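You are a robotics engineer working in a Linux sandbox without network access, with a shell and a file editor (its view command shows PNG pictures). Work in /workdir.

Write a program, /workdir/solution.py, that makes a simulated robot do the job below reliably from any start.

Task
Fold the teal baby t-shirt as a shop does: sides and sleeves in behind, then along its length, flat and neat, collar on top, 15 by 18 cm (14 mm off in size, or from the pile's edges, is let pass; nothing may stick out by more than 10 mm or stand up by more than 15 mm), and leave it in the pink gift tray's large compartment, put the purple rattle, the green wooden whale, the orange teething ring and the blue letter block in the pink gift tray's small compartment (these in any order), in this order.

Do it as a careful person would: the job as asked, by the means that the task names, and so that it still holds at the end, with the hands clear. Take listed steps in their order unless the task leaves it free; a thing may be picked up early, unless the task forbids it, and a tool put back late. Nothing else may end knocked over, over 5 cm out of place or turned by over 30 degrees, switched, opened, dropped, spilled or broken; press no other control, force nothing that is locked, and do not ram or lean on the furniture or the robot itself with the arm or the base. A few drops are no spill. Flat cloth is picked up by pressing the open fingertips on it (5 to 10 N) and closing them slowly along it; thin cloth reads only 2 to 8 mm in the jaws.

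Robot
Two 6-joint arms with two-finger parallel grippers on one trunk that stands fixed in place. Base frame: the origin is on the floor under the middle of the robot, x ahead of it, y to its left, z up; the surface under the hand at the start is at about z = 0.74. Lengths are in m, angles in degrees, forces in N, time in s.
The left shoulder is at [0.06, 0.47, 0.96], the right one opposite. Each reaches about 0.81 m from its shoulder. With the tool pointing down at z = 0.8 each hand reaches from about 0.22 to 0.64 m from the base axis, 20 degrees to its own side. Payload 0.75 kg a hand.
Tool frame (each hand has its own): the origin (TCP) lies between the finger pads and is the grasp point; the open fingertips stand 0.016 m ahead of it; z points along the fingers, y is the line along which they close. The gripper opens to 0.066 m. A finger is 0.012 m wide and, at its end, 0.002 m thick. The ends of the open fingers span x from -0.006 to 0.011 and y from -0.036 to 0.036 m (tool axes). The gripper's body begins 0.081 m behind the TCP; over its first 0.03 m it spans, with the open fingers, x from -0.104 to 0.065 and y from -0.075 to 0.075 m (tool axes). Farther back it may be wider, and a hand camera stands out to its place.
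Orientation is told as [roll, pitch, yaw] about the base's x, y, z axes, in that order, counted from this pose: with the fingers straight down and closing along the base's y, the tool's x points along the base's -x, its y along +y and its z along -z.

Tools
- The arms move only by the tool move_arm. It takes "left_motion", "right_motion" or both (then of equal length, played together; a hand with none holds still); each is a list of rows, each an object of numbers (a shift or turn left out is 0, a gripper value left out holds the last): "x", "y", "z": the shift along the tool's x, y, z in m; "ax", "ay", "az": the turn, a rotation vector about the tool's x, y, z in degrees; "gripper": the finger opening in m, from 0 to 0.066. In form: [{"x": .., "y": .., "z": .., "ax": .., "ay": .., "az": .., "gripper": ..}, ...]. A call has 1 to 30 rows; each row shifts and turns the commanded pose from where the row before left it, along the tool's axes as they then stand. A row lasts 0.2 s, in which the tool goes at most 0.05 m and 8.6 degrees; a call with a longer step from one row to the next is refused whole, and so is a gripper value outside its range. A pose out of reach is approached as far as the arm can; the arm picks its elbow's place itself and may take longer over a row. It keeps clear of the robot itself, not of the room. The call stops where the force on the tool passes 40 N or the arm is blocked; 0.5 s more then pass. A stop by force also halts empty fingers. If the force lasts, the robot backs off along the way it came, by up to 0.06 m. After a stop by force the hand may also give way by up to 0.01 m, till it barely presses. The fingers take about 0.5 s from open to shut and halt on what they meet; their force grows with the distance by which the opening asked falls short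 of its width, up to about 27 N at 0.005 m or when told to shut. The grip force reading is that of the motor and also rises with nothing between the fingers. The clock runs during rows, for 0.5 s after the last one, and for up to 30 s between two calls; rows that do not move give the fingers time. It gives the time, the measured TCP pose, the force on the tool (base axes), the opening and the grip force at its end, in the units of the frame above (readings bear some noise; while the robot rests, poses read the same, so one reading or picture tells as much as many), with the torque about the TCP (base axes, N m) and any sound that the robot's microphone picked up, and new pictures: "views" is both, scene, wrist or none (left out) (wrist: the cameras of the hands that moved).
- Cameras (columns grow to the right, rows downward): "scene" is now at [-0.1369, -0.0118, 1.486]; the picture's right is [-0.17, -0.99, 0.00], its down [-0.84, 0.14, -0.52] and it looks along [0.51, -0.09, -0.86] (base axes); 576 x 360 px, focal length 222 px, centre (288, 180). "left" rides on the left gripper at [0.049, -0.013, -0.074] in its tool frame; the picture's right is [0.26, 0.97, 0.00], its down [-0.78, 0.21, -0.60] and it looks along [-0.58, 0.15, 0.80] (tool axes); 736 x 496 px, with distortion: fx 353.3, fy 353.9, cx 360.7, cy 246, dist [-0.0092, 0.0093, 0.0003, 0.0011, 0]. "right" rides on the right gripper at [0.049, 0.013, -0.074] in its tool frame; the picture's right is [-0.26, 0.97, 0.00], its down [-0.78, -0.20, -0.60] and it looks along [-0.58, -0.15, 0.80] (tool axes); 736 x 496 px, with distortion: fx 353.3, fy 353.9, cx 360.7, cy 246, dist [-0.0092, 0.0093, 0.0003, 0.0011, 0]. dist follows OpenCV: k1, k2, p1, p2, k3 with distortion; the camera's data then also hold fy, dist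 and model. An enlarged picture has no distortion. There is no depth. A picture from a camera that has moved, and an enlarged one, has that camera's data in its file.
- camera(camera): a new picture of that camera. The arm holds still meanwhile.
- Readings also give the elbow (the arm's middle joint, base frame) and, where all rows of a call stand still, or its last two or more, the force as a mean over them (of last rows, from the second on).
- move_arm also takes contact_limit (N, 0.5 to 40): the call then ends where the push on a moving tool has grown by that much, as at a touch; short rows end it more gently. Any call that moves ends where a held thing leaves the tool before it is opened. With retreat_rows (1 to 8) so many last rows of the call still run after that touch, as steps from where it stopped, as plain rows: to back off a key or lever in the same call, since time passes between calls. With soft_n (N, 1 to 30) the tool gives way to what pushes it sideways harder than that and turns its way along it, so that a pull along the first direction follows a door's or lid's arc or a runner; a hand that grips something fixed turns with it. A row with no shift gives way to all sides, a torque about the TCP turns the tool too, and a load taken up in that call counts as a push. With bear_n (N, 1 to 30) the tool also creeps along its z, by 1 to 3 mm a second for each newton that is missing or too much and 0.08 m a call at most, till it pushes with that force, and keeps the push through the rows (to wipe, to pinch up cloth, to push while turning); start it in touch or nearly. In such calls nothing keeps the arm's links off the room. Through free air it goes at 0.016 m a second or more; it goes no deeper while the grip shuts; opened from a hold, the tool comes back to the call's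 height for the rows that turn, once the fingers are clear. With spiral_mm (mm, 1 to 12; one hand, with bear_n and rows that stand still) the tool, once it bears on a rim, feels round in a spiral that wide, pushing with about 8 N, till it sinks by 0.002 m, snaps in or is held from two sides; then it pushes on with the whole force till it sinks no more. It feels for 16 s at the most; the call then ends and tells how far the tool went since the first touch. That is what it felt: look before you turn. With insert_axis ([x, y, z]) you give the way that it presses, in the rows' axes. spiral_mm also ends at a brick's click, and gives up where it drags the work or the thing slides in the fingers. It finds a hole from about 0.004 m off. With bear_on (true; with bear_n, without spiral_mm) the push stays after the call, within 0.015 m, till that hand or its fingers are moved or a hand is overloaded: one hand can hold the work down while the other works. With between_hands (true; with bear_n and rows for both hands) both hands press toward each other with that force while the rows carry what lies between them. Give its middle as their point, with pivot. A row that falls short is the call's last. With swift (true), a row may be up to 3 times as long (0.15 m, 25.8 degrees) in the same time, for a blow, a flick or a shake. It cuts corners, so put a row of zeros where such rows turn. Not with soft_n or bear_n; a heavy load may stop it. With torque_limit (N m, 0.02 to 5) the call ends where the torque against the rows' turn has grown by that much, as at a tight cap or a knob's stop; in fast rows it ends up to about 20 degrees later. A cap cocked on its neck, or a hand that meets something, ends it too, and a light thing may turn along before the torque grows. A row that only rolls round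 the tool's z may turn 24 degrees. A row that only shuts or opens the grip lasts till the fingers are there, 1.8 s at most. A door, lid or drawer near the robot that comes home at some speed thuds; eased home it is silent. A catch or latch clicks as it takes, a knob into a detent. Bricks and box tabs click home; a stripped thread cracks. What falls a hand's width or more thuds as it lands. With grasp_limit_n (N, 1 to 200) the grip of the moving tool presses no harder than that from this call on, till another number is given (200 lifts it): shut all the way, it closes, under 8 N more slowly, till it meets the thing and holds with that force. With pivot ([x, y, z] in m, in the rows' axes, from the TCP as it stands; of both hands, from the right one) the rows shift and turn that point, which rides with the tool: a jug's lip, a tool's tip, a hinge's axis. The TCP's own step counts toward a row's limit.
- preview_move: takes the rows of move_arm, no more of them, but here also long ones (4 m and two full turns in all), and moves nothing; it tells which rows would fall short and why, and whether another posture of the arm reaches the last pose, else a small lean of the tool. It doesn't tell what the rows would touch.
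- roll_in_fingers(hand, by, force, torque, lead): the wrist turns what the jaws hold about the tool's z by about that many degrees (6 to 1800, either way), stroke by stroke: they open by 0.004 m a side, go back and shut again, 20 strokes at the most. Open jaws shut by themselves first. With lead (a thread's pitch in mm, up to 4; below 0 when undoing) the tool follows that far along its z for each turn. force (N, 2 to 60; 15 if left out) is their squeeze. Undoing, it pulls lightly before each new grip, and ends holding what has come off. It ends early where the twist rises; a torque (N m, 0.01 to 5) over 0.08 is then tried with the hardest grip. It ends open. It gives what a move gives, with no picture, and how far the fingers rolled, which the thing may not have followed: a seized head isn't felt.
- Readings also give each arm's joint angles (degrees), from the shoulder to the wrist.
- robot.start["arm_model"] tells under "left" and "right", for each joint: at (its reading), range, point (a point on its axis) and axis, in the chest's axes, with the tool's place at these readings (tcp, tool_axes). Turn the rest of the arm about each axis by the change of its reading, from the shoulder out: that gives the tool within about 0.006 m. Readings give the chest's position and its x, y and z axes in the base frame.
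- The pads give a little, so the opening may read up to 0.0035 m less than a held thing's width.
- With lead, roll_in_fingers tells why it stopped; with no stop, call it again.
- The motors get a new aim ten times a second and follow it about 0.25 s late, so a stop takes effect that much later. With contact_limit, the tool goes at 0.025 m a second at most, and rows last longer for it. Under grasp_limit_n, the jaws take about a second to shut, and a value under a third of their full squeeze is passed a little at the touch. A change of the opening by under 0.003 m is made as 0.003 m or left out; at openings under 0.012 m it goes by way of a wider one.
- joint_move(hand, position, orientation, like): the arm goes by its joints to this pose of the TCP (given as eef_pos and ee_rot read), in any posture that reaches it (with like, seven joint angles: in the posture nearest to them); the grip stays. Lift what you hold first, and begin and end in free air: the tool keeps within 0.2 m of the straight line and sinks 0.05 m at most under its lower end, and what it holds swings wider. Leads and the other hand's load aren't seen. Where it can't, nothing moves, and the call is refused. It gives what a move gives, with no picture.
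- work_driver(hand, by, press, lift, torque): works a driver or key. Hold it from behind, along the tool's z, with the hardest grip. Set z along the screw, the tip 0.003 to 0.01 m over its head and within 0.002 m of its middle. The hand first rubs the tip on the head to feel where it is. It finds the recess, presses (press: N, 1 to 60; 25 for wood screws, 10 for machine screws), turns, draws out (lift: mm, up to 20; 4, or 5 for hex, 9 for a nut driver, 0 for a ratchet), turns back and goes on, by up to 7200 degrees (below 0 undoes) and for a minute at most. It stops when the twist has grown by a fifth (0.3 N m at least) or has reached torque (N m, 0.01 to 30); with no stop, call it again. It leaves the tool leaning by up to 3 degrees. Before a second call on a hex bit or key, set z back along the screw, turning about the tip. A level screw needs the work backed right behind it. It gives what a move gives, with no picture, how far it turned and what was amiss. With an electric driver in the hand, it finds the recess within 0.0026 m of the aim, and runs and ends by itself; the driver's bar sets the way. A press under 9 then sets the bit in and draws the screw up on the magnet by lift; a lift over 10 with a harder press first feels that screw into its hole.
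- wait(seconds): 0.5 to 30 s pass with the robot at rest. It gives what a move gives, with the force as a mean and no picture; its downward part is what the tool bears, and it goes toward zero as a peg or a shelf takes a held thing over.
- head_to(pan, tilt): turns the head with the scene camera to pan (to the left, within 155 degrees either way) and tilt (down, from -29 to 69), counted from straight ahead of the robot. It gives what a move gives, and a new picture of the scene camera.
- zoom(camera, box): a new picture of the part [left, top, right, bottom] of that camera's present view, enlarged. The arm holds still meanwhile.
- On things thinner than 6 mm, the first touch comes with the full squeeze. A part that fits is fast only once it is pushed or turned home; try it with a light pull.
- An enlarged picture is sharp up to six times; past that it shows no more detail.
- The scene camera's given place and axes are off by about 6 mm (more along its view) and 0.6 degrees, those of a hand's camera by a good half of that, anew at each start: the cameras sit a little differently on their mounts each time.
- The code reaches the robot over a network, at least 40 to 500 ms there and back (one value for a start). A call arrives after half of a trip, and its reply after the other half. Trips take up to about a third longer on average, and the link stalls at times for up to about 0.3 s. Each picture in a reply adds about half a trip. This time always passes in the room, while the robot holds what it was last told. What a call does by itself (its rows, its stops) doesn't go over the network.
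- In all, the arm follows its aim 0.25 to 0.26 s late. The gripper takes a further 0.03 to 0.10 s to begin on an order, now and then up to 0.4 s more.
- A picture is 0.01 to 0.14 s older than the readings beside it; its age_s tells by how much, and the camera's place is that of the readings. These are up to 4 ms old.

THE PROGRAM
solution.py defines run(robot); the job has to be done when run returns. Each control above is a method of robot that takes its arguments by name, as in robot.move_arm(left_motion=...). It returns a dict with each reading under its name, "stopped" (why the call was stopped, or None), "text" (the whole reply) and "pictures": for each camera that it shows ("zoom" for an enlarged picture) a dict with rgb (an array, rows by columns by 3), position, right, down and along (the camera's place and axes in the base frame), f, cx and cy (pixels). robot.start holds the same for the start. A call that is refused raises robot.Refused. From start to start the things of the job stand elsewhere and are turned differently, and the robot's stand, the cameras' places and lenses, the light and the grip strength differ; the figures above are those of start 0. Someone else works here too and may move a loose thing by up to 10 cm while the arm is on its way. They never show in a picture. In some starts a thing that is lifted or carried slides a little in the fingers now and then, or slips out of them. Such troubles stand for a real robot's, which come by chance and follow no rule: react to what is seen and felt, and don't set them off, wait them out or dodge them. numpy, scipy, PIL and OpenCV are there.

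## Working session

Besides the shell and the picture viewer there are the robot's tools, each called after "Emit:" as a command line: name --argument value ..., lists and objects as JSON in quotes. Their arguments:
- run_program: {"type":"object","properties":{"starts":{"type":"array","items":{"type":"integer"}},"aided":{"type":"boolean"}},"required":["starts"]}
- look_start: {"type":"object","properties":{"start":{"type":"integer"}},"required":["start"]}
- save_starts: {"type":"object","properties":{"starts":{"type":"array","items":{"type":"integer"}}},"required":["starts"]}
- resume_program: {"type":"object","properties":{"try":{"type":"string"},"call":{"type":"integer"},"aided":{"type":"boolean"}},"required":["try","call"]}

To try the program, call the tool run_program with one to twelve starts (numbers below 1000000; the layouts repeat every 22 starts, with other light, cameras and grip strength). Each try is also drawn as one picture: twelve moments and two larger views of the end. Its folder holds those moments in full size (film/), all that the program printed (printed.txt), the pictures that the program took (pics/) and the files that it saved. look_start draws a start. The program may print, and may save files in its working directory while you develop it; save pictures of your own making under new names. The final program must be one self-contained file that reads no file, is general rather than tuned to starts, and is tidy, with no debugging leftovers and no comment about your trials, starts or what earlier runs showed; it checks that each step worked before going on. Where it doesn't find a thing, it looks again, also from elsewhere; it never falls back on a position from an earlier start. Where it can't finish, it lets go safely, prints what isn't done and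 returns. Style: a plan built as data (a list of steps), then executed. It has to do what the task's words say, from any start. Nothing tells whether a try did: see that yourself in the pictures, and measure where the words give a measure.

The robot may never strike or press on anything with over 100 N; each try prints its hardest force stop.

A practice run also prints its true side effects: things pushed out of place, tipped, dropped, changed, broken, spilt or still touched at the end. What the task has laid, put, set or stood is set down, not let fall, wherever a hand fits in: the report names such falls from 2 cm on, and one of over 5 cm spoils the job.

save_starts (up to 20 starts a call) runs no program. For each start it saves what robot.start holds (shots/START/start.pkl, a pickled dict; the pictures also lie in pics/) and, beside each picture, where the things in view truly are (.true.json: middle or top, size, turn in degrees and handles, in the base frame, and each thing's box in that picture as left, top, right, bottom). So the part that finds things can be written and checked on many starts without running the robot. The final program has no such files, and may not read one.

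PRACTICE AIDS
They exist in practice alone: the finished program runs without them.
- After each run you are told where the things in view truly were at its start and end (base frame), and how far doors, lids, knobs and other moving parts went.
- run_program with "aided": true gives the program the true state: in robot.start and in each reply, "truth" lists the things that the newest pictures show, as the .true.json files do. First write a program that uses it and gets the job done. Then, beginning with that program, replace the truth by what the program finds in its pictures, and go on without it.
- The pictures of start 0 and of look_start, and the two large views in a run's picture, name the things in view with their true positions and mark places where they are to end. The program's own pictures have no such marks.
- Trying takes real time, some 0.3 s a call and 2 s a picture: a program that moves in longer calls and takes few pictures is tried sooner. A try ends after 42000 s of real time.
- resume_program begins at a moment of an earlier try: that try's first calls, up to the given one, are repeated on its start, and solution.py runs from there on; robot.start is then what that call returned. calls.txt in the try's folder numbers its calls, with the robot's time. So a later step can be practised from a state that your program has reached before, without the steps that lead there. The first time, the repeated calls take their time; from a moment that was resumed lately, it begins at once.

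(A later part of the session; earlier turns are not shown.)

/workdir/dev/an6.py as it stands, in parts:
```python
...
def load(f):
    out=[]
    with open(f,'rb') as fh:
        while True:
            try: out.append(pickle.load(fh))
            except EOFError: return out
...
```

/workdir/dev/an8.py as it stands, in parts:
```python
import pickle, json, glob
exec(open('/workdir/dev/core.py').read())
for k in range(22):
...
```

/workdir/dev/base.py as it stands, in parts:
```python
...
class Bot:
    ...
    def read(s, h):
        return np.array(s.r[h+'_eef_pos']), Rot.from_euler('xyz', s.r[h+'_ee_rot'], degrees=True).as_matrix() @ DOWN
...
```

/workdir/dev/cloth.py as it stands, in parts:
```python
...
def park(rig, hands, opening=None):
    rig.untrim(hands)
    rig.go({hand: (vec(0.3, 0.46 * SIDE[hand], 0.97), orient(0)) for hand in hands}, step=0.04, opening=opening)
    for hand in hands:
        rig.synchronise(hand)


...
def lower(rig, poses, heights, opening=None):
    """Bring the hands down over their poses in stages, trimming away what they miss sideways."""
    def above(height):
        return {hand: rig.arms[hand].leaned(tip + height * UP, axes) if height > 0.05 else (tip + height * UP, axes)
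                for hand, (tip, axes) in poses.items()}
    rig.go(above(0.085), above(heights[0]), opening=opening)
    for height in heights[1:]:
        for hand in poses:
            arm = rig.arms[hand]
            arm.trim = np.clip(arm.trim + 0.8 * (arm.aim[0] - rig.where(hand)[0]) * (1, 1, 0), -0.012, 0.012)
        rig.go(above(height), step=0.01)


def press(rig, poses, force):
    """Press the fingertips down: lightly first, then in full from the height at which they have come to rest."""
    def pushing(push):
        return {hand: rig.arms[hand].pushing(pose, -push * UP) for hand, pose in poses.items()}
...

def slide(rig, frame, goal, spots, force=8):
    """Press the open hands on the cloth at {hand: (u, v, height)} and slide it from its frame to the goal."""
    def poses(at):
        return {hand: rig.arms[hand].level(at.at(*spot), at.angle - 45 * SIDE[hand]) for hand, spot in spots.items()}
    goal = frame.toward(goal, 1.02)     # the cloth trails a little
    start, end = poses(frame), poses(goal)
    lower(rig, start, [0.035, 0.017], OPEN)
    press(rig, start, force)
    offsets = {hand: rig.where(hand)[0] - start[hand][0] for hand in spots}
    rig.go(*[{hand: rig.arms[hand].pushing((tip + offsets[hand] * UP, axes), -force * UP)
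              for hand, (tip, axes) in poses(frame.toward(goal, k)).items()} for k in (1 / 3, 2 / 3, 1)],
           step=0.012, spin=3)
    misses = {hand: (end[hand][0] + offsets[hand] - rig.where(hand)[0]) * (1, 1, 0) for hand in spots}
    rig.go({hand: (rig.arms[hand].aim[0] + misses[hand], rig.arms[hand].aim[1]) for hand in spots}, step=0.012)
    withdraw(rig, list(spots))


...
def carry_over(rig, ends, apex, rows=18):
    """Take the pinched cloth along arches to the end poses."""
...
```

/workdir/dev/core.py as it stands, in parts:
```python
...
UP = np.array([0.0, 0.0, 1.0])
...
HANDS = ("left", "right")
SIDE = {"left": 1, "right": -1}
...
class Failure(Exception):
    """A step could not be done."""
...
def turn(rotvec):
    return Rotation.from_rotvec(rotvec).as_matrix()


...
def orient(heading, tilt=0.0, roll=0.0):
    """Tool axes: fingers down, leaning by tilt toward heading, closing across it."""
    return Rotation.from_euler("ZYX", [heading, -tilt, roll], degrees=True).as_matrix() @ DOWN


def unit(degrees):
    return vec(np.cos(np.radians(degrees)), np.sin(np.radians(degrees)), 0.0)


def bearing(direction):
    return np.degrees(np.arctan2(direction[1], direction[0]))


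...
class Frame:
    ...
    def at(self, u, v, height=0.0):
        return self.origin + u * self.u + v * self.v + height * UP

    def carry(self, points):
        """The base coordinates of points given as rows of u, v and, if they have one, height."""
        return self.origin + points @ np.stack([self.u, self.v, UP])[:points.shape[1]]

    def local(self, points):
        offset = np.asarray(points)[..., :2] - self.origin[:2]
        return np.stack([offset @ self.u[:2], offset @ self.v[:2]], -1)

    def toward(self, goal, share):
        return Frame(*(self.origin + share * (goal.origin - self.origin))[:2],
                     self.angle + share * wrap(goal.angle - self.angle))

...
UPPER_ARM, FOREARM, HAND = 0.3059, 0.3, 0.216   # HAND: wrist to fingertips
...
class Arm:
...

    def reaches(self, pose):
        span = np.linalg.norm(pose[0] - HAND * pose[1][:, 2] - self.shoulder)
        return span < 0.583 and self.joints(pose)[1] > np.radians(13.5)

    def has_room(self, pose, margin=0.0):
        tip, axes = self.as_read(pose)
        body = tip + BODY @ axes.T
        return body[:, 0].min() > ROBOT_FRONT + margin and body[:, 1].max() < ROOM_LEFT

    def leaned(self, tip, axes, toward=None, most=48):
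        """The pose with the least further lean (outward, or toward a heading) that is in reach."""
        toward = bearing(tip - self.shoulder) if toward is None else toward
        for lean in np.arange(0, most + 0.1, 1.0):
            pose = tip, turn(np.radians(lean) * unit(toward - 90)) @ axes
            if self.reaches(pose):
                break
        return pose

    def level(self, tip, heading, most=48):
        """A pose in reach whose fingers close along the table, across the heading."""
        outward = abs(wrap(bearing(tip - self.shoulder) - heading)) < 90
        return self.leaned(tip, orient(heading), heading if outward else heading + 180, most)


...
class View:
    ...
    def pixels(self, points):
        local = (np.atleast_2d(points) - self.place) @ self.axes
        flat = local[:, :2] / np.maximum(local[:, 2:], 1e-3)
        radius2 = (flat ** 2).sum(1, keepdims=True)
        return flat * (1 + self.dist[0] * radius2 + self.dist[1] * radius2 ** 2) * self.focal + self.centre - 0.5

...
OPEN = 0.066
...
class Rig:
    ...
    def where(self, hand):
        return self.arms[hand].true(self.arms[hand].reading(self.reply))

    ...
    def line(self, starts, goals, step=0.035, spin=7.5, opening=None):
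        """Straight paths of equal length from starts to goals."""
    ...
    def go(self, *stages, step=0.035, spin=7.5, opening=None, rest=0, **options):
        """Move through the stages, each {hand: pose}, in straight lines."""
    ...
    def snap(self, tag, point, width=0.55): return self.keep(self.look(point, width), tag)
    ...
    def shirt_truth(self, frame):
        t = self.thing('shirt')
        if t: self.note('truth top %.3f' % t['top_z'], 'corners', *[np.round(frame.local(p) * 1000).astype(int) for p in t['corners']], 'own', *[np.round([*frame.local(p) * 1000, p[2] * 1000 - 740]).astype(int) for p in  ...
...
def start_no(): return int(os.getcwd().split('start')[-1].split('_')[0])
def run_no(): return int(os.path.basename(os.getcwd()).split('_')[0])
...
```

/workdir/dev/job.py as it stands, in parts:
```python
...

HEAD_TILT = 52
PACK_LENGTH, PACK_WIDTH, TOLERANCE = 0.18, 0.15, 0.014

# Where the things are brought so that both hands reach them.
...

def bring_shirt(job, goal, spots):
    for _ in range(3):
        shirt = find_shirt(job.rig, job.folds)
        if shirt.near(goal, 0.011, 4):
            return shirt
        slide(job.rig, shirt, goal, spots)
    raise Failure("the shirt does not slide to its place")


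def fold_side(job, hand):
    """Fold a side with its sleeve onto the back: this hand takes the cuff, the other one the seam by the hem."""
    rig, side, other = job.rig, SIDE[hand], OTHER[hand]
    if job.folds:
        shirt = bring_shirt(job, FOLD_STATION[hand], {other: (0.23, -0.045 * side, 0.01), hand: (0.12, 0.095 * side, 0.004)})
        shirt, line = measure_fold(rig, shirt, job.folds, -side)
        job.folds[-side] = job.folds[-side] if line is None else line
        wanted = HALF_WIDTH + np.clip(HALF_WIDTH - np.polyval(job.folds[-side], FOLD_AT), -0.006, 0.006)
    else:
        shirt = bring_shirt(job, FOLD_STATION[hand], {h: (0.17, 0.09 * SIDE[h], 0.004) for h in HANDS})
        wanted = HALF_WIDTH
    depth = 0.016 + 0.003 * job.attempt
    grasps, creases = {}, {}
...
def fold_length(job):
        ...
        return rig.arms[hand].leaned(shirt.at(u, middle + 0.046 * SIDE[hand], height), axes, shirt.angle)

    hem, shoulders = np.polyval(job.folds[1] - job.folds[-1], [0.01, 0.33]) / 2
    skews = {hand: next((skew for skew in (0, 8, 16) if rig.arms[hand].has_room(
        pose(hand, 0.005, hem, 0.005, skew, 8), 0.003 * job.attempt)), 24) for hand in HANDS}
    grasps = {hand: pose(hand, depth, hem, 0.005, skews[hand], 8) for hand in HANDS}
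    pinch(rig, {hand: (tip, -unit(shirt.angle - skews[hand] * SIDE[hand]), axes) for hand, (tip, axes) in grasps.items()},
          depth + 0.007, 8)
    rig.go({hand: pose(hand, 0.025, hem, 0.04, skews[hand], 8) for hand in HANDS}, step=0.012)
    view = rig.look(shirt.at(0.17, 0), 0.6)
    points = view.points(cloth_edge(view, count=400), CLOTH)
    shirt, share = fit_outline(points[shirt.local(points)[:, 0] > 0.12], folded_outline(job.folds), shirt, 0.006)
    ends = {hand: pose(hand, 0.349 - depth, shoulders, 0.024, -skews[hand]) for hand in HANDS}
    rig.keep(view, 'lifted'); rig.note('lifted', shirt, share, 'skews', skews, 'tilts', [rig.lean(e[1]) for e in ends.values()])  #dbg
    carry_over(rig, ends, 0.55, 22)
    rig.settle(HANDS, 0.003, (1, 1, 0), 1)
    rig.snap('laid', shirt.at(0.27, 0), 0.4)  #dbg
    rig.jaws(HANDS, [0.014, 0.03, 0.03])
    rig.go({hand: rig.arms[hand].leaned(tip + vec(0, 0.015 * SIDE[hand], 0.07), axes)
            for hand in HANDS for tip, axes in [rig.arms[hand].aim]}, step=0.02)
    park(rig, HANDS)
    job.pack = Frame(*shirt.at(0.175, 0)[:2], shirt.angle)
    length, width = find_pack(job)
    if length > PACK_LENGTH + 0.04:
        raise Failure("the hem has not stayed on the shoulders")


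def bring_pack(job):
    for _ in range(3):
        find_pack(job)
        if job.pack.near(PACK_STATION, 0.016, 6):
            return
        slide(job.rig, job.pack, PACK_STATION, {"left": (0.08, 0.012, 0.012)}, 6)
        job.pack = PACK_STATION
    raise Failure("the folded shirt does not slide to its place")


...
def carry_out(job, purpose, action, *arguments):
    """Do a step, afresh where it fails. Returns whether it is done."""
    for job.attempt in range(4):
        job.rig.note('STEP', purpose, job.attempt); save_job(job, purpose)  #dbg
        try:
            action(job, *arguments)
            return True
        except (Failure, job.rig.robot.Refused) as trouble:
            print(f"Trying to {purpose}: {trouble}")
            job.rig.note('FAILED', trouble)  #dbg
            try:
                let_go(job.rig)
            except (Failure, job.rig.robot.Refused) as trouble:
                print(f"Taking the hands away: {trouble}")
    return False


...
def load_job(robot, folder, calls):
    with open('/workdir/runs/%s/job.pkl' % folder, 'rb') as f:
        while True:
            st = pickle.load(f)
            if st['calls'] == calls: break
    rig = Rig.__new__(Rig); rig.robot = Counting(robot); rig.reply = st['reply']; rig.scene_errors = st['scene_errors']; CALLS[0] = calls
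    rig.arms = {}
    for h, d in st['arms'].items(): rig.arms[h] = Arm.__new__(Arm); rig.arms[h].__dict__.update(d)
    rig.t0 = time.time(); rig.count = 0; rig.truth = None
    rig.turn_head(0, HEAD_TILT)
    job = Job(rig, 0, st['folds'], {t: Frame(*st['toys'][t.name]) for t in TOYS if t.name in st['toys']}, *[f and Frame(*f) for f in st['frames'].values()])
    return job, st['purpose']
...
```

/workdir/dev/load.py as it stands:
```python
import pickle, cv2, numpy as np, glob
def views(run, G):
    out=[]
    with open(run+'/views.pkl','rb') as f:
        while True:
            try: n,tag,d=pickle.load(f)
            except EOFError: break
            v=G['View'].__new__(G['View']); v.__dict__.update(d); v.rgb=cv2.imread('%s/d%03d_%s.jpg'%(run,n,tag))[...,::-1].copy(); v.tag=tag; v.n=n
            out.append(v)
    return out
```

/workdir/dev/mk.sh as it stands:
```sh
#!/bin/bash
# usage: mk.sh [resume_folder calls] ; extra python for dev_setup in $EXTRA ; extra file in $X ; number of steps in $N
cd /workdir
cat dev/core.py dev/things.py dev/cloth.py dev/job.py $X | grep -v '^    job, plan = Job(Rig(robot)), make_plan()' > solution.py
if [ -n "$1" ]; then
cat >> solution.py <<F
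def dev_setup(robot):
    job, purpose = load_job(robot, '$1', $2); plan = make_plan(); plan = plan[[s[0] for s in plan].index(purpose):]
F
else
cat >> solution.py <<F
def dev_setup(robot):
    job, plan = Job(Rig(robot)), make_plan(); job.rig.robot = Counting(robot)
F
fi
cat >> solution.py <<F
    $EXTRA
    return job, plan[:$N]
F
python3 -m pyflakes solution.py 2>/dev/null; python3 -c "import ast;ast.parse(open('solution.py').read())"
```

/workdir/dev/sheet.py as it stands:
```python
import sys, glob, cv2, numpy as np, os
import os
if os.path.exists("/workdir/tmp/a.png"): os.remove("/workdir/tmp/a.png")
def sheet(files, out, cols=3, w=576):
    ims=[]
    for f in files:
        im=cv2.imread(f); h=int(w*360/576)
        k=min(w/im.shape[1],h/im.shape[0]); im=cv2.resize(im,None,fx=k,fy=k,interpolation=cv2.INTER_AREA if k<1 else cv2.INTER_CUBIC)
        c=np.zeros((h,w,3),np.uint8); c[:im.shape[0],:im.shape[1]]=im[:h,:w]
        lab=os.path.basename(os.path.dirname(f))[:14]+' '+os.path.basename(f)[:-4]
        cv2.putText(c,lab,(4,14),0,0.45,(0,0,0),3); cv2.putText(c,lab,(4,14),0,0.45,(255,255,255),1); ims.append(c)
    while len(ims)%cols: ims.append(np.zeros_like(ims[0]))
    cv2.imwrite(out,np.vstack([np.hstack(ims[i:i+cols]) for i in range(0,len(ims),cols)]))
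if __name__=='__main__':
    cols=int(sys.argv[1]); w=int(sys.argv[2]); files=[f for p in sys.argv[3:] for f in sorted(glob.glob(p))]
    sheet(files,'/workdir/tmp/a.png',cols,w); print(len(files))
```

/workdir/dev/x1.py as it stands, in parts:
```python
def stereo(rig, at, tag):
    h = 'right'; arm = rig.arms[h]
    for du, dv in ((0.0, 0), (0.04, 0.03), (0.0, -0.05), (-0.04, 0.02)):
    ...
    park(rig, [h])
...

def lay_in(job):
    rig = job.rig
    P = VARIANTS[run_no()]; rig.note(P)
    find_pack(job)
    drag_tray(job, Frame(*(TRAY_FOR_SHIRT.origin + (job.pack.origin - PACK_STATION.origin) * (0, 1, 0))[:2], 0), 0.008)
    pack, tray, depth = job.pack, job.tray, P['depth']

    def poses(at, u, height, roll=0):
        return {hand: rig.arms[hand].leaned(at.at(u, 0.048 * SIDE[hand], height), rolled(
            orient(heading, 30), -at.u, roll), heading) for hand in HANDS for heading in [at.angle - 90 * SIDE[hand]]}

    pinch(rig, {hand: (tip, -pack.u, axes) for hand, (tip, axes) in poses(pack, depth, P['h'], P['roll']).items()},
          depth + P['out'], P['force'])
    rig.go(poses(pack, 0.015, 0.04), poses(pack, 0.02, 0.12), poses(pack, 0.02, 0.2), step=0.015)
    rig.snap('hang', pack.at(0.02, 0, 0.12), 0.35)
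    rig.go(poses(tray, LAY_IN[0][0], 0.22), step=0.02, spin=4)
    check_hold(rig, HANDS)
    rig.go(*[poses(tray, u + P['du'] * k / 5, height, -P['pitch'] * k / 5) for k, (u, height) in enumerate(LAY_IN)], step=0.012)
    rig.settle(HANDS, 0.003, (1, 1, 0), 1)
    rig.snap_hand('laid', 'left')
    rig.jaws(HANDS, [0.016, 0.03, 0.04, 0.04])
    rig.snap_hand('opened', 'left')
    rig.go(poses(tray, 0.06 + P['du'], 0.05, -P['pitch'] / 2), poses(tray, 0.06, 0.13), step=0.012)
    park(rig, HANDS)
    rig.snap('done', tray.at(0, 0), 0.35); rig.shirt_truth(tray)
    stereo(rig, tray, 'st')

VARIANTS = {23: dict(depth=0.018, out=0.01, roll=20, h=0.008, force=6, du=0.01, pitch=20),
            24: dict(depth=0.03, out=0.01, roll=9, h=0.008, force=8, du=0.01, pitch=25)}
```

```bash
cd /workdir && python3 - <<'E'
s=open('dev/core.py').read()
old=s[s.index("    def reaches(self, pose):"):s.index("    def has_room")]
s=s.replace(old,'''    def reaches(self, pose):
        if np.linalg.norm(pose[0] - HAND * pose[1][:, 2] - self.shoulder) > 0.583:
            return False
        joints = np.degrees(self.joints(pose))
        return joints[1] > 13.5 and abs(joints[5]) < 170

''')
old=s[s.index("    def leaned(self, tip"):s.index("    def level(self")]
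s=s.replace(old,'''    def leaned(self, tip, axes, toward=None, most=48):
        """The pose with the least further lean that is in reach: toward a heading if that will do, else outward."""
        outward = bearing(tip - self.shoulder)
        for heading, lean in product([outward] if toward is None else [toward, outward], range(most + 1)):
            pose = tip, turn(np.radians(lean) * unit(heading - 90)) @ axes
            if self.reaches(pose):
                return pose
        raise Failure(f"the {self.name} hand does not reach its place")

''')
open('dev/core.py','w').write(s)

s=open('dev/cloth.py').read()
s=s.replace("trimming away what they miss sideways.","trimming away what they miss.")
s=s.replace("0.8 * (arm.aim[0] - rig.where(hand)[0]) * (1, 1, 0), -0.012","0.8 * (arm.aim[0] - rig.where(hand)[0]), -0.012")
old=s[s.index("def slide(rig"):s.index("    press(rig, start, force)")]
s=s.replace(old,'''def slide(rig, frame, goal, spots, opening=0.05, force=7):
    """Press the open hands on the cloth at {hand: (u, v, height)} and slide it, held taut, from its frame to the goal."""
    middle = np.mean(list(spots.values()), 0)

    def poses(at, share):
        return {hand: rig.arms[hand].level(at.at(*(spot + share * (spot - middle) * (0.02, 0.02, 0))),
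                                           at.angle - 45 * SIDE[hand]) for hand, spot in spots.items()}
    goal = frame.toward(goal, 1.02)     # the cloth trails a little
    start, end = poses(frame, 0), poses(goal, 1)
    lower(rig, start, [0.04, 0.022, 0.012], opening)
''')
s=s.replace("poses(frame.toward(goal, k)).items()}","poses(frame.toward(goal, k), k).items()}")
open('dev/cloth.py','w').write(s)

s=open('dev/job.py').read()
s=s.replace("{other: (0.23, -0.045 * side, 0.01), hand: (0.12, 0.095 * side, 0.004)}","{other: (0.07, -0.045 * side, 0.008), hand: (0.25, 0.1 * side, 0.004)}")
s=s.replace('''{"left": (0.08, 0.012, 0.012)}, 6)''','''{"left": (0.08, 0.012, 0.012)}, OPEN)''')
s=s.replace("rig.go({hand: pose(hand, 0.025, hem, 0.04, skews[hand], 8) for hand in HANDS}, step=0.012)","rig.go({hand: pose(hand, 0.025, hem, 0.09, skews[hand]) for hand in HANDS}, step=0.012)")
s=s.replace("shirt.local(points)[:, 0] > 0.12]","shirt.local(points)[:, 0] > 0.13]")
s=s.replace("pose(hand, 0.349 - depth,","pose(hand, HEM_AT - depth,").replace("carry_over(rig, ends, 0.55, 22)","carry_over(rig, ends, 0.35, 22)")
s=s.replace('''

def bring_shirt(''','''HEM_AT = 0.374                      # the hem is laid beyond the collar: it draws back when the pack is lifted


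def bring_shirt(''',1)
s=s.replace("    if length > PACK_LENGTH + 0.04:","    if length > PACK_LENGTH + 0.045:")
s=s.replace("    for job.attempt in range(4):","    for job.attempt in range(ATTEMPTS):").replace("HEAD_TILT = 52\n","HEAD_TILT = 52\nATTEMPTS = 4\n")
open('dev/job.py','w').write(s)

s=open('dev/x1.py').read()
s=s.replace("P = VARIANTS[run_no()]","P = VARIANTS[start_no() % 2]")
s=s.replace("    stereo(rig, tray, 'st')\n","""    stereo(rig, tray, 'st')
    arm = rig.arms['right']
    for u, v in P['pats']:
        pose = {'right': arm.leaned(tray.at(u, v, 0.016), orient(0))}
        rig.go({'right': arm.leaned(tray.at(u, v, 0.1), orient(0))}, {'right': arm.leaned(tray.at(u, v, 0.045), orient(0))}, opening=0.04)
        rig.go(pose, {'right': arm.pushing(pose['right'], -5 * UP)}, step=0.01, rest=2)
        rig.go({'right': arm.leaned(tray.at(u, v, 0.06), orient(0))}, step=0.02)
    park(rig, ['right'])
    rig.snap('done', tray.at(0, 0), 0.35); rig.shirt_truth(tray)
    stereo(rig, tray, 'pt')
""")
s=s[:s.index("VARIANTS = {")]+"""VARIANTS = {0: dict(depth=0.021, out=0.009, roll=9, h=0.008, force=6, du=0.008, pitch=0, pats=[(0.06, -0.035), (0.06, 0.035)]),
            1: dict(depth=0.03, out=0.01, roll=9, h=0.008, force=6, du=0.008, pitch=0, pats=[(0.06, -0.035), (0.06, 0.035)])}
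ATTEMPTS = 2
"""
open('dev/x1.py','w').write(s)
E
grep -n "HALF_WIDTH = " -A3 dev/job.py; X=dev/x1.py dev/mk.sh
```

```text
115:HALF_WIDTH = vec(0.069, 0.074)      # to aim at there; the folds relax a little later on
116-HEM_AT = 0.374                      # the hem is laid beyond the collar: it draws back when the pack is lifted
117-
118-
```

Emit:
run_program --starts '[34,27]' --aided true

```text
start 34: the program ran to its end; ended at 104 s after 86 calls; force stops 0; side effects: none; picture: runs/025_start34/film.png
truly, at the start (base frame, m): pink gift tray's large compartment top [0.311, -0.317, 0.744], turned -88.0 degrees; teal baby t-shirt middle [0.383, 0.025, 0.742], its own corners (two of the hem, then the upper outer ends) [[0.19, -0.095, 0.742], [0.212, 0.173, 0.744], [0.487, 0.226, 0.743], [0.453, -0.191, 0.743]], the middle of its top edge [0.543, 0.012, 0.742], 100% lying open; purple rattle middle [0.208, 0.323, 0.756], turned 126.0 degrees; pink gift tray's small compartment top [0.477, -0.312, 0.744], turned -88.0 degrees; green wooden whale middle [0.553, 0.354, 0.75], turned 71.0 degrees; orange teething ring middle [0.371, 0.267, 0.748], turned 24.0 degrees; blue letter block middle [0.387, 0.432, 0.758], turned -52.0 degrees; pink gift tray middle [0.369, -0.315, 0.765], turned -88.0 degrees; green puzzle box middle [0.34, -0.755, 0.758], turned -93.0 degrees; orange jacks box middle [0.44, -0.765, 0.755], turned -83.0 degrees; blue marble box middle [0.24, -0.755, 0.758], turned -85.0 degrees
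truly, at the end (base frame, m): pink gift tray's large compartment top [0.351, -0.344, 0.744], turned -90.0 degrees; teal baby t-shirt middle [0.482, -0.003, 0.744], its own corners (two of the hem, then the upper outer ends) [[0.381, -0.192, 0.742], [0.273, 0.052, 0.744], [0.496, 0.224, 0.743], [0.599, -0.177, 0.741]], the middle of its top edge [0.623, 0.043, 0.742], 99% lying open; purple rattle middle [0.208, 0.323, 0.756], turned 126.0 degrees; pink gift tray's small compartment top [0.518, -0.343, 0.744], turned -90.0 degrees; green wooden whale middle [0.553, 0.354, 0.75], turned 71.0 degrees; orange teething ring middle [0.371, 0.267, 0.748], turned 24.0 degrees; blue letter block middle [0.387, 0.432, 0.758], turned -52.0 degrees; pink gift tray middle [0.41, -0.343, 0.765], turned -90.0 degrees; green puzzle box middle [0.34, -0.755, 0.758], turned -93.0 degrees; blue marble box middle [0.24, -0.755, 0.758], turned -85.0 degrees; orange jacks box middle [0.44, -0.765, 0.755], turned -83.0 degrees
Trying to fold the left side and sleeve in: the shirt is not to be seen lying flat
Trying to fold the left side and sleeve in: the shirt is not to be seen lying flat
Not done: fold the left side and sleeve in; fold the right side and sleeve in; fold the shirt along its length; bring the folded shirt near; lay the shirt in the large compartment; bring the tray to the toys; put the purple rattle in the small compartment; put the green wooden whale in the small compartment; put the orange teething ring in the small compartment; put the blue letter block in the small compartment; put the tray back

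start 27: the program ran to its end; ended at 550 s after 397 calls; force stops 0; side effects: none; picture: runs/025_start27/film.png
truly, at the start (base frame, m): pink gift tray's large compartment top [0.441, -0.309, 0.744], turned -86.0 degrees; teal baby t-shirt middle [0.445, 0.076, 0.742], its own corners (two of the hem, then the upper outer ends) [[0.251, -0.041, 0.742], [0.276, 0.227, 0.745], [0.551, 0.277, 0.743], [0.513, -0.14, 0.743]], the middle of its top edge [0.605, 0.062, 0.742], 100% lying open; purple rattle middle [0.303, 0.299, 0.756], turned 17.0 degrees; pink gift tray's small compartment top [0.607, -0.297, 0.744], turned -86.0 degrees; green wooden whale middle [0.445, 0.378, 0.75], turned -2.0 degrees; orange teething ring middle [0.365, 0.396, 0.748], turned -88.0 degrees; blue letter block middle [0.32, 0.459, 0.758], turned 94.0 degrees; pink gift tray middle [0.499, -0.304, 0.765], turned -86.0 degrees
truly, at the end (base frame, m): pink gift tray's large compartment top [0.442, -0.31, 0.744], turned -85.0 degrees; teal baby t-shirt middle [0.438, -0.311, 0.757], its own corners (two of the hem, then the upper outer ends) [[0.379, -0.361, 0.749], [0.366, -0.277, 0.753], [0.418, -0.349, 0.765], [0.38, -0.272, 0.76]], the middle of its top edge [0.347, -0.311, 0.746], 29% lying open; purple rattle middle [0.619, -0.361, 0.76], turned 4.0 degrees; pink gift tray's small compartment top [0.608, -0.294, 0.744], turned -85.0 degrees; green wooden whale middle [0.598, -0.314, 0.754], turned 3.0 degrees; orange teething ring middle [0.579, -0.255, 0.752], turned -69.0 degrees; blue letter block middle [0.635, -0.245, 0.762], turned 93.0 degrees; blue marble box middle [0.29, -0.705, 0.758], turned -85.0 degrees; pink gift tray middle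 [0.5, -0.305, 0.765], turned -85.0 degrees; green puzzle box middle [0.39, -0.705, 0.758], turned -93.0 degrees; orange jacks box middle [0.49, -0.715, 0.755], turned -83.0 degrees; red domino box middle [0.295, -0.825, 0.757], turned -87.0 degrees; yellow crayon box middle [0.395, -0.825, 0.751], turned -94.0 degrees
Trying to fold the left side and sleeve in: the shirt does not slide to its place
Done.
```

```bash
cd /workdir; awk '/STEP fold the left/{p=1} p' runs/025_start34/log.txt | head -42 | cut -c1-170; echo; awk '/STEP fold the left/{p=1} /STEP bring the tray to/{p=0} p' runs/025_start27/log.txt | grep '^#' | grep -v "^# tray\|CALL" | cut -c1-190; python3 dev/sheet.py 4 480 $(ls runs/025_start34/d0*shirt.jpg | sed -n '2,5p') $(ls runs/025_start27/d0*shirt.jpg | sed -n '2,9p')
```

```text
# STEP fold the left side and sleeve in 0
# CALL 48
# shirt Frame(0.1980, 0.0378, -4.0) 1.0
lower     w56 t57.0 | l [379 119 787] e[5 4 3] r[0 0 1] F[1 0 3] o50.0 g0 | r [364 -68 784] e[ 3 -4  0] r[-1  0 -1] F[-2 -3  2] o49.6 g0 
lower     w57 t58.0 | l [380 118 768] e[6 2 2] r[ 0 -1  1] F[1 1 4] o50.0 g0 | r [365 -67 766] e[ 3 -3  0] r[-1  0 -1] F[-1 -1  2] o49.6 g0 
lower     w58 t59.0 | l [377 118 755] e[ 3  2 -1] r[ 0 -1  2] F[2 2 4] o50.0 g0 | r [363 -67 754] e[ 2 -3 -2] r[-1  0 -1] F[-1 -5  2] o49.6 g0 
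press     w70 t60.6 | l [377 118 745] e[5 0 4] r[ 0 -1  3] F[ 0  4 12] o50.0 g0 | r [363 -66 743] e[4 0 3] r[ 0 -1 -1] F[-2 -5  8] o49.6 g0 
press     w82 t61.9 | l [377 118 745] e[ 7 -2  8] r[-1 -2  3] F[-2  6 18] o49.8 g0 | r [364 -65 743] e[6 3 9] r[ 0 -1 -1] F[-2 -8 14] o49.4 g0 
slide     w110 t65.4 | l [433  81 745] e[ 4  0 10] r[-1 -1  2] F[-4  9 16] o49.8 g0 | r [501 -92 742] e[ 1  5 10] r[ 0 -1 -1] F[-2 -3 12] o49.7 g0 
slide     w118 t66.2 | l [437  78 745] e[ 3 -1 10] r[-1 -1  3] F[-8 10 15] o49.8 g0 | r [506 -94 742] e[ 0  5 10] r[ 0 -1 -1] F[-13 -11  12] o49.8 g1 
withdraw  w126 t68.3 | l [433  83 832] e[ -1   4 -18] r[2 1 0] F[ 2 -3 -4] o50.0 g0 | r [ 504 -103  832] e[ -1  -4 -18] r[-2  1  0] F[14 10 -2] o49.6 g0 
withdraw  w126 t69.8 | l [434 220 872] e[ 0  1 -8] r[1 1 0] F[ 9 -6 -2] o50.0 g0 
park      w128 t72.7 | l [303 458 970] e[ 3 -2  0] r[0 0 0] F[ 6 -1  0] o50.0 g0 | r [ 302 -458  971] e[2 2 1] r[ 0 -1  0] F[6 0 0] o49.6 g0 
# shirt Frame(0.2931, -0.0748, 18.9) 0.67
lower     w131 t76.7 | l [430  69 788] e[5 3 4] r[0 0 1] F[1 0 4] o50.0 g0 | r [ 488 -110  786] e[ 4 -5  2] r[ 0  0 -1] F[1 0 1] o49.6 g0 
lower     w132 t77.7 | l [428  68 764] e[ 3  3 -2] r[0 0 1] F[0 2 2] o50.0 g0 | r [ 487 -108  767] e[ 4 -3  1] r[ 0  0 -1] F[2 0 3] o49.6 g0 
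lower     w133 t78.8 | l [427  69 754] e[ 2  3 -2] r[1 0 2] F[1 1 1] o50.0 g0 | r [ 486 -107  756] e[ 2 -2  0] r[ 0  0 -1] F[-5 -6  4] o49.6 g0 
press     w141 t80.4 | l [427  69 745] e[4 1 6] r[ 0 -1  2] F[-2  5 11] o50.0 g0 | r [ 486 -107  743] e[ 5 -1  4] r[ 0 -1 -2] F[-4 -5  6] o49.6 g0 
press     w151 t81.6 | l [427  68 745] e[ 7 -2 11] r[-1 -1  2] F[-3  6 14] o49.8 g0 | r [ 486 -107  742] e[ 8  2 10] r[ 1 -1 -2] F[-7 -7 13] o49.6 g0 
slide     w162 t82.8 | l [432  76 745] e[ 3 -7 10] r[-1 -1  3] F[ 4 -4 12] o50.3 g0 | r [503 -96 742] e[ 5  1 11] r[ 0 -1 -1] F[-10 -11  16] o49.8 g0 
slide     w170 t83.7 | l [434  78 745] e[  1 -10  10] r[-1 -1  3] F[ 5 -7 11] o50.3 g0 | r [505 -94 742] e[ 5  1 11] r[ 0 -1  0] F[-11 -13  15] o49.7 g0 
withdraw  w180 t85.5 | l [430  92 832] e[ -3   5 -18] r[2 1 0] F[ 1 -1 -4] o50.0 g0 | r [ 498 -100  828] e[ -2  -5 -22] r[-2  1  0] F[ 1  1 -4] o49.6 g0 
withdraw  w181 t86.9 | l [432 229 871] e[ 0  2 -9] r[1 1 0] F[ 9 -5 -2] o50.0 g0 
park      w183 t89.9 | l [301 458 968] e[ 1 -2 -2] r[0 0 0] F[5 0 0] o50.0 g0 | r [ 303 -461  970] e[ 3 -1  0] r[0 0 0] F[6 0 0] o49.6 g0 
# shirt Frame(0.2920, -0.0545, 16.4) 0.54
# shirt Frame(0.2993, -0.0642, 18.5) 0.54
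# shirt Frame(0.2928, -0.0488, 16.0) 0.58
# shirt Frame(0.2972, -0.0764, 20.4) 0.52
# FAILED the shirt is not to be seen lying flat
# STEP fold the left side and sleeve in 1
# CALL 78
# shirt Frame(0.2918, -0.0544, 16.3) 0.55
# shirt Frame(0.2914, -0.0544, 16.2) 0.54
# shirt Frame(0.2929, -0.0489, 16.0) 0.57
# shirt Frame(0.2974, -0.0771, 20.6) 0.53
# FAILED the shirt is not to be seen lying flat

# STEP fold the left side and sleeve in 0
# shirt Frame(0.2674, 0.0924, -5.6) 1.0
# shirt Frame(0.2995, -0.0779, 23.0) 0.95
# shirt Frame(0.3015, -0.0612, 21.1) 0.95
# FAILED the shirt does not slide to its place
# STEP fold the left side and sleeve in 1
# shirt Frame(0.3002, -0.0623, 20.4) 0.93
# shirt Frame(0.3030, -0.0636, 21.0) 0.93
# fold 1 Frame(0.2938, -0.0488, 21.0) 0.99 639 (array([0.0686, 0.0731]), array([0.02, 0.3 ]))
# wanted [0.069 0.074] lines [0.07345848 0.08243284] tilts [25, 21]
# fold 1 Frame(0.2936, -0.0488, 21.0) 1.0 634 (array([0.0684, 0.0726]), array([0.02, 0.3 ]))
# fold 1 Frame(0.2937, -0.0486, 21.4) 0.97 648 (array([0.068 , 0.0726]), array([0.02, 0.3 ]))
# fold 1 Frame(0.2913, -0.0507, 22.4) 0.98 461 (array([0.0691, 0.0722]), array([0.02, 0.31]))
# truth top 0.762 corners [   5 -135] [ 267 -207] [329  80] [ 1 73] own [   5 -135    2] [ 5 25 18] [267 -40  16] [ 267 -207    2] neck [339   3]
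# STEP fold the right side and sleeve in 0
# shirt Frame(0.2917, -0.0503, 22.4) 1.0
# shirt Frame(0.3022, 0.0892, -15.0) 0.9
# shirt Frame(0.2958, 0.0807, -13.5) 0.94
# fold 1 Frame(0.2959, 0.0808, -14.2) 1.0 475 (array([0.0789, 0.0762]), array([0.02, 0.31]))
# fold -1 Frame(0.2875, 0.0735, -13.1) 1.0 375 (array([0.071, 0.08 ]), array([0.02, 0.23]))
# wanted [0.063      0.07176341] lines [0.06444336 0.07903078] tilts [25, 39]
# fold -1 Frame(0.2860, 0.0803, -15.5) 1.0 353 (array([0.0672, 0.0693]), array([0.02, 0.21]))
# wanted [0.063      0.07176341] lines [0.06344915 0.07730308] tilts [25, 41]
# fold -1 Frame(0.2853, 0.0875, -17.8) 1.0 378 (array([0.0661, 0.0656]), array([0.02, 0.2 ]))
# wanted [0.063      0.07176341] lines [0.06360705 0.07593239] tilts [25, 31]
# fold -1 Frame(0.2842, 0.0928, -19.1) 1.0 412 (array([0.0663, 0.0658]), array([0.02, 0.3 ]))
# wanted [0.063      0.07176341] lines [0.06275427 0.07540655] tilts [25, 30]
# fold -1 Frame(0.2834, 0.0984, -20.1) 1.0 426 (array([0.0656, 0.0665]), array([0.02, 0.31]))
# fold -1 Frame(0.2834, 0.0975, -19.7) 1.0 421 (array([0.0676, 0.069 ]), array([0.02, 0.31]))
# fold -1 Frame(0.2831, 0.0978, -19.4) 0.94 742 (array([0.0681, 0.0707]), array([0.02, 0.31]))
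# truth top 0.765 corners [333 -72] [323  74] [-6 76] [  0 -69] own [  4 -13  13] [-5 35 16] [251 -41  12] [261  54  22] neck [334  -3]
# STEP fold the shirt along its length 0
# shirt Frame(0.2831, 0.0977, -19.4) 1.0
# lifted Frame(0.2607, 0.1006, -19.0) 1.0 skews {'left': 0, 'right': 24} tilts [43, 30]
# pack Frame(0.4667, 0.0427, -24.4) len 0.177 wid 0.157
# truth top 0.776 corners [159 -73] [148  71] [-9 68] [ -4 -73] own [150 -18   4] [154  35   7] [ 79 -44  11] [92 53 11] neck [158  -2]
# STEP bring the folded shirt near 0
# pack Frame(0.4667, 0.0429, -24.6) len 0.177 wid 0.157
# truth top 0.776 corners [159 -72] [148  71] [-9 68] [ -4 -73] own [150 -18   4] [154  35   7] [ 79 -44  11] [92 53 11] neck [159  -2]
# pack Frame(0.3586, 0.1203, 1.0) len 0.178 wid 0.152
# truth top 0.774 corners [ -3 -66] [160 -70] [153  74] [-5 73] own [151 -15   4] [156  38   7] [ 80 -40  11] [94 57 10] neck [160   1]
# STEP lay the shirt in the large compartment 0
# {'depth': 0.03, 'out': 0.01, 'roll': 9, 'h': 0.008, 'force': 6, 'du': 0.008, 'pitch': 0, 'pats': [(0.06, -0.035), (0.06, 0.035)]}
# pack Frame(0.3587, 0.1202, 1.0) len 0.178 wid 0.152
# truth top 0.774 corners [ -3 -66] [160 -70] [153  74] [-5 73] own [151 -15   4] [156  38   7] [ 80 -40  11] [94 57 10] neck [160   1]
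# truth top 0.779 corners [-90 -65] [ 68 -53] [62 77] [-87  91] own [-68 -38   9] [-74  48  14] [-28 -28  25] [-60  52  20] neck [-96  14]
# truth top 0.776 corners [-92 -64] [ 69 -60] [66 74] [-86  91] own [-70 -37   9] [-74  48  14] [-30 -29  25] [-60  52  20] neck [-97  15]
12
```

View /workdir/tmp/a.png

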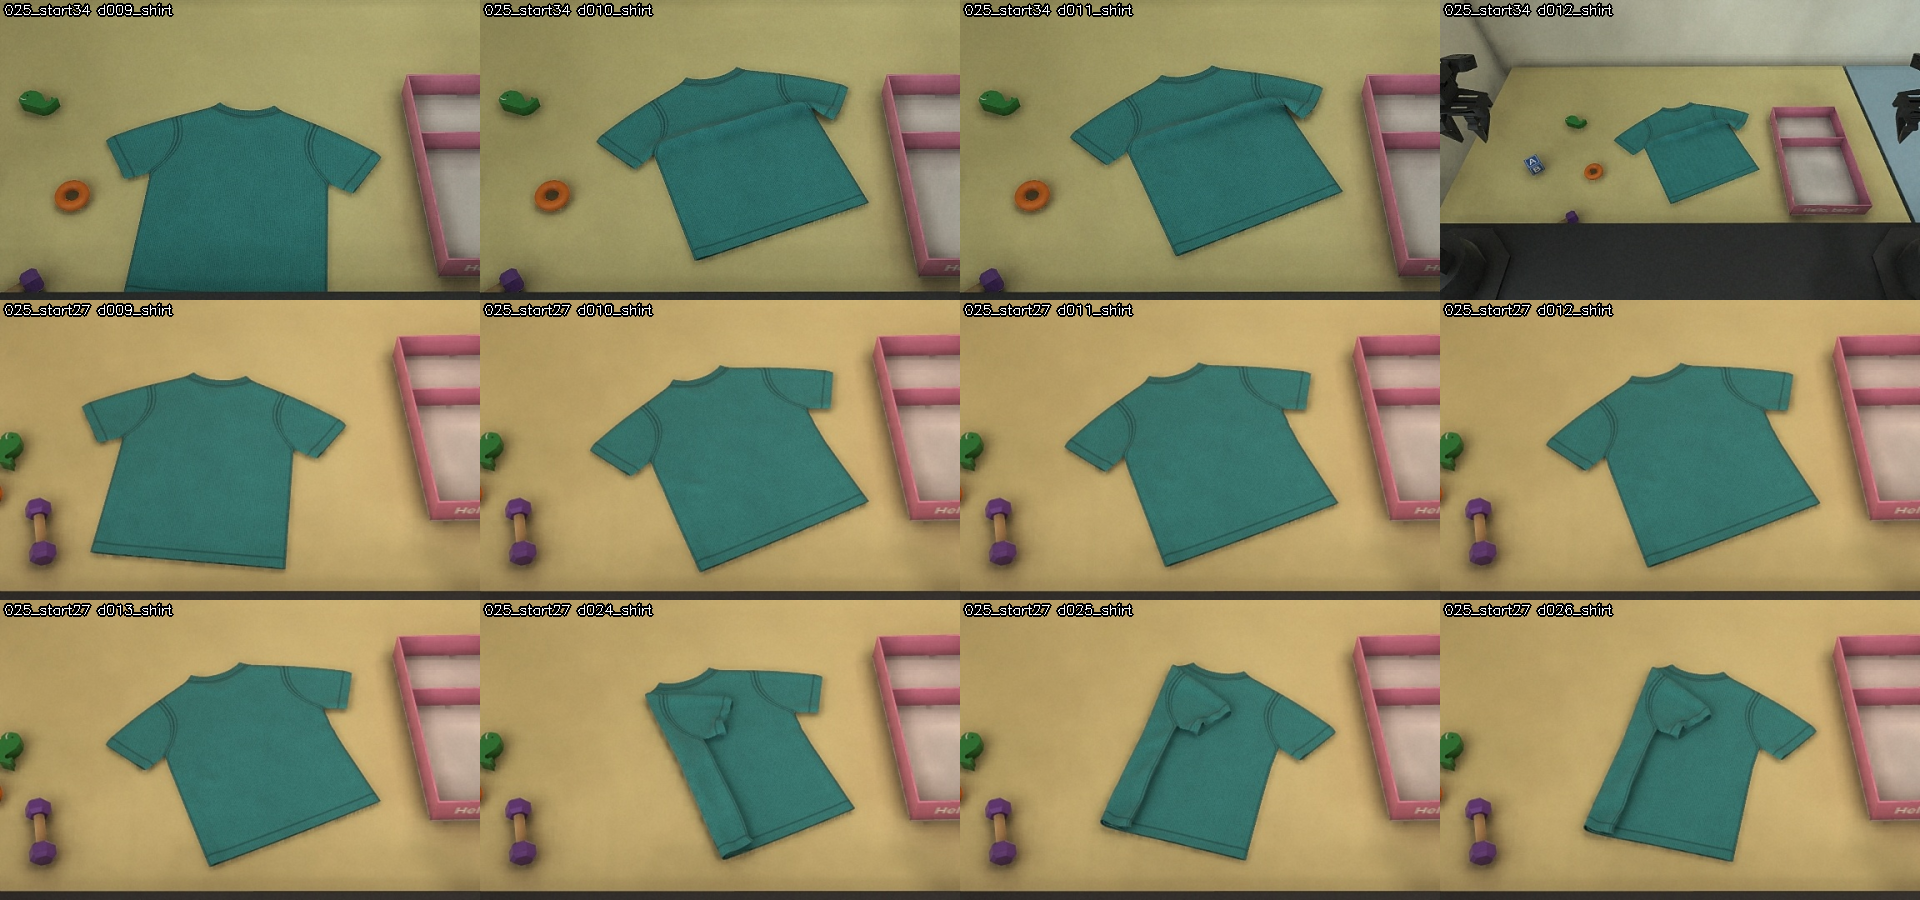

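```bash
cd /workdir && cat > dev/hm.py <<'E'
import sys, pickle, cv2, numpy as np
sys.path.insert(0,'/workdir/dev')
from load import views
G={}; exec(open('/workdir/dev/core.py').read(),G)
def heightmap(vs, fr, ur=(-0.125,0.125), vr=(-0.1,0.1), res=0.0005):
    u=np.arange(*ur,res); v=np.arange(vr[1],vr[0],-res); U,V=np.meshgrid(u[::-1],v,indexing='ij')
    gs=[]
    for w in vs:
        g=cv2.cvtColor(w.rgb,cv2.COLOR_RGB2GRAY).astype(np.float32); hp=cv2.GaussianBlur(g,(0,0),0.8)-cv2.GaussianBlur(g,(0,0),4)
        ok=cv2.erode((w.rgb.max(-1)>75).astype(np.uint8),np.ones((7,7))).astype(np.float32); gs.append((hp,ok))
    hs=np.arange(-0.002,0.05,0.001); vol=[]; cols=[]
    for h in hs:
        P=fr.carry(np.c_[U.ravel(),V.ravel(),np.full(U.size,h)]); ims=[]
        for w,(hp,ok) in zip(vs,gs):
            px=w.pixels(P).astype(np.float32).reshape(*U.shape,2)
            ims.append((cv2.remap(hp,px[...,0],px[...,1],1),cv2.remap(ok,px[...,0],px[...,1],1)))
            if w is vs[0]: cols.append(cv2.remap(w.rgb,px[...,0],px[...,1],1))
        B=lambda x: cv2.GaussianBlur(x,(0,0),7); s=0; n=1e-3
        for i in range(len(ims)):
            for j in range(i):
                (a,oa),(b,ob)=ims[i],ims[j]; o=oa*ob
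                s=s+B(o)*B(a*b*o)/np.sqrt(B(a*a*o)*B(b*b*o)+1e-2); n=n+B(o)
        vol.append(s/(n+1))
    vol=np.array(vol); k=vol.argmax(0)
    col=np.take_along_axis(np.array(cols),cv2.medianBlur(k.astype(np.uint8),9)[None,...,None].astype(int),0)[0]
    return hs[k], vol.max(0), col, U, V
if __name__=='__main__':
    tiles=[]
    for run in sys.argv[1:]:
        run='/workdir/runs/'+run; vs=views(run,G); frames=[]
        with open(run+'/frames.pkl','rb') as f:
            try:
                while True: frames.append(pickle.load(f))
            except EOFError: pass
        for tag,*fr in frames:
            w=[x for x in vs if x.tag.startswith(tag+'_')][-4:]
            H,S,col,U,V=heightmap(w,G['Frame'](*fr))
            im=cv2.applyColorMap(np.clip(H/0.04*255,0,255).astype(np.uint8),cv2.COLORMAP_JET); im[S<0.15]=0
            c=col.astype(int); cloth=((c[...,1]-c[...,0]>25)&(c[...,2]-c[...,0]>20))&(S>0.15)
            mid=(abs(V)<0.05)&(S>0.15)
            prof=[int(np.median(H[mid&(abs(U-u)<0.003)])*1000) if (mid&(abs(U-u)<0.003)).any() else -1 for u in np.arange(-0.1,0.1,0.01)]
            print(run[-12:],tag,'pct',np.round(np.percentile(H[cloth],[10,50,90,99])*1000),'profile',prof)
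            t=np.hstack([col[...,::-1],im]).copy()
            for u in np.arange(-0.1,0.101,0.05): r=int((0.125-u)/0.0005); cv2.line(t,(0,r),(12,r),(255,255,255),1)
            cv2.putText(t,run[-12:]+' '+tag,(4,14),0,0.5,(0,0,0),2); tiles.append(t)
    while len(tiles)%2: tiles.append(0*tiles[0])
    cv2.imwrite('/workdir/tmp/a.png',np.vstack([np.hstack(tiles[i:i+2]) for i in range(0,len(tiles),2)]))
E
python3 dev/sheet.py 4 480 runs/025_start27/d0*_lifted.jpg runs/025_start27/d0*_laid.jpg $(ls runs/025_start27/d0*_pack.jpg | sed -n '1p;3p') runs/025_start27/d0*_laid_l.jpg runs/025_start27/d0*_opened_l.jpg runs/025_start27/d0*_done.jpg; cp tmp/a.png tmp/b.png; python3 dev/hm.py 025_start27
```

```text
8
/025_start27 st pct [29. 32. 33. 34.] profile [-1, -1, -1, -1, -1, -1, -1, -1, -1, -1, -1, -1, -1, -1, 33, 32, 32, 31, 27, 17]
/025_start27 pt pct [23. 26. 30. 30.] profile [-1, -1, -1, -1, -1, -1, -1, -1, -1, -1, -1, -1, -1, -1, 28, 27, 27, 38, 28, 18]
```

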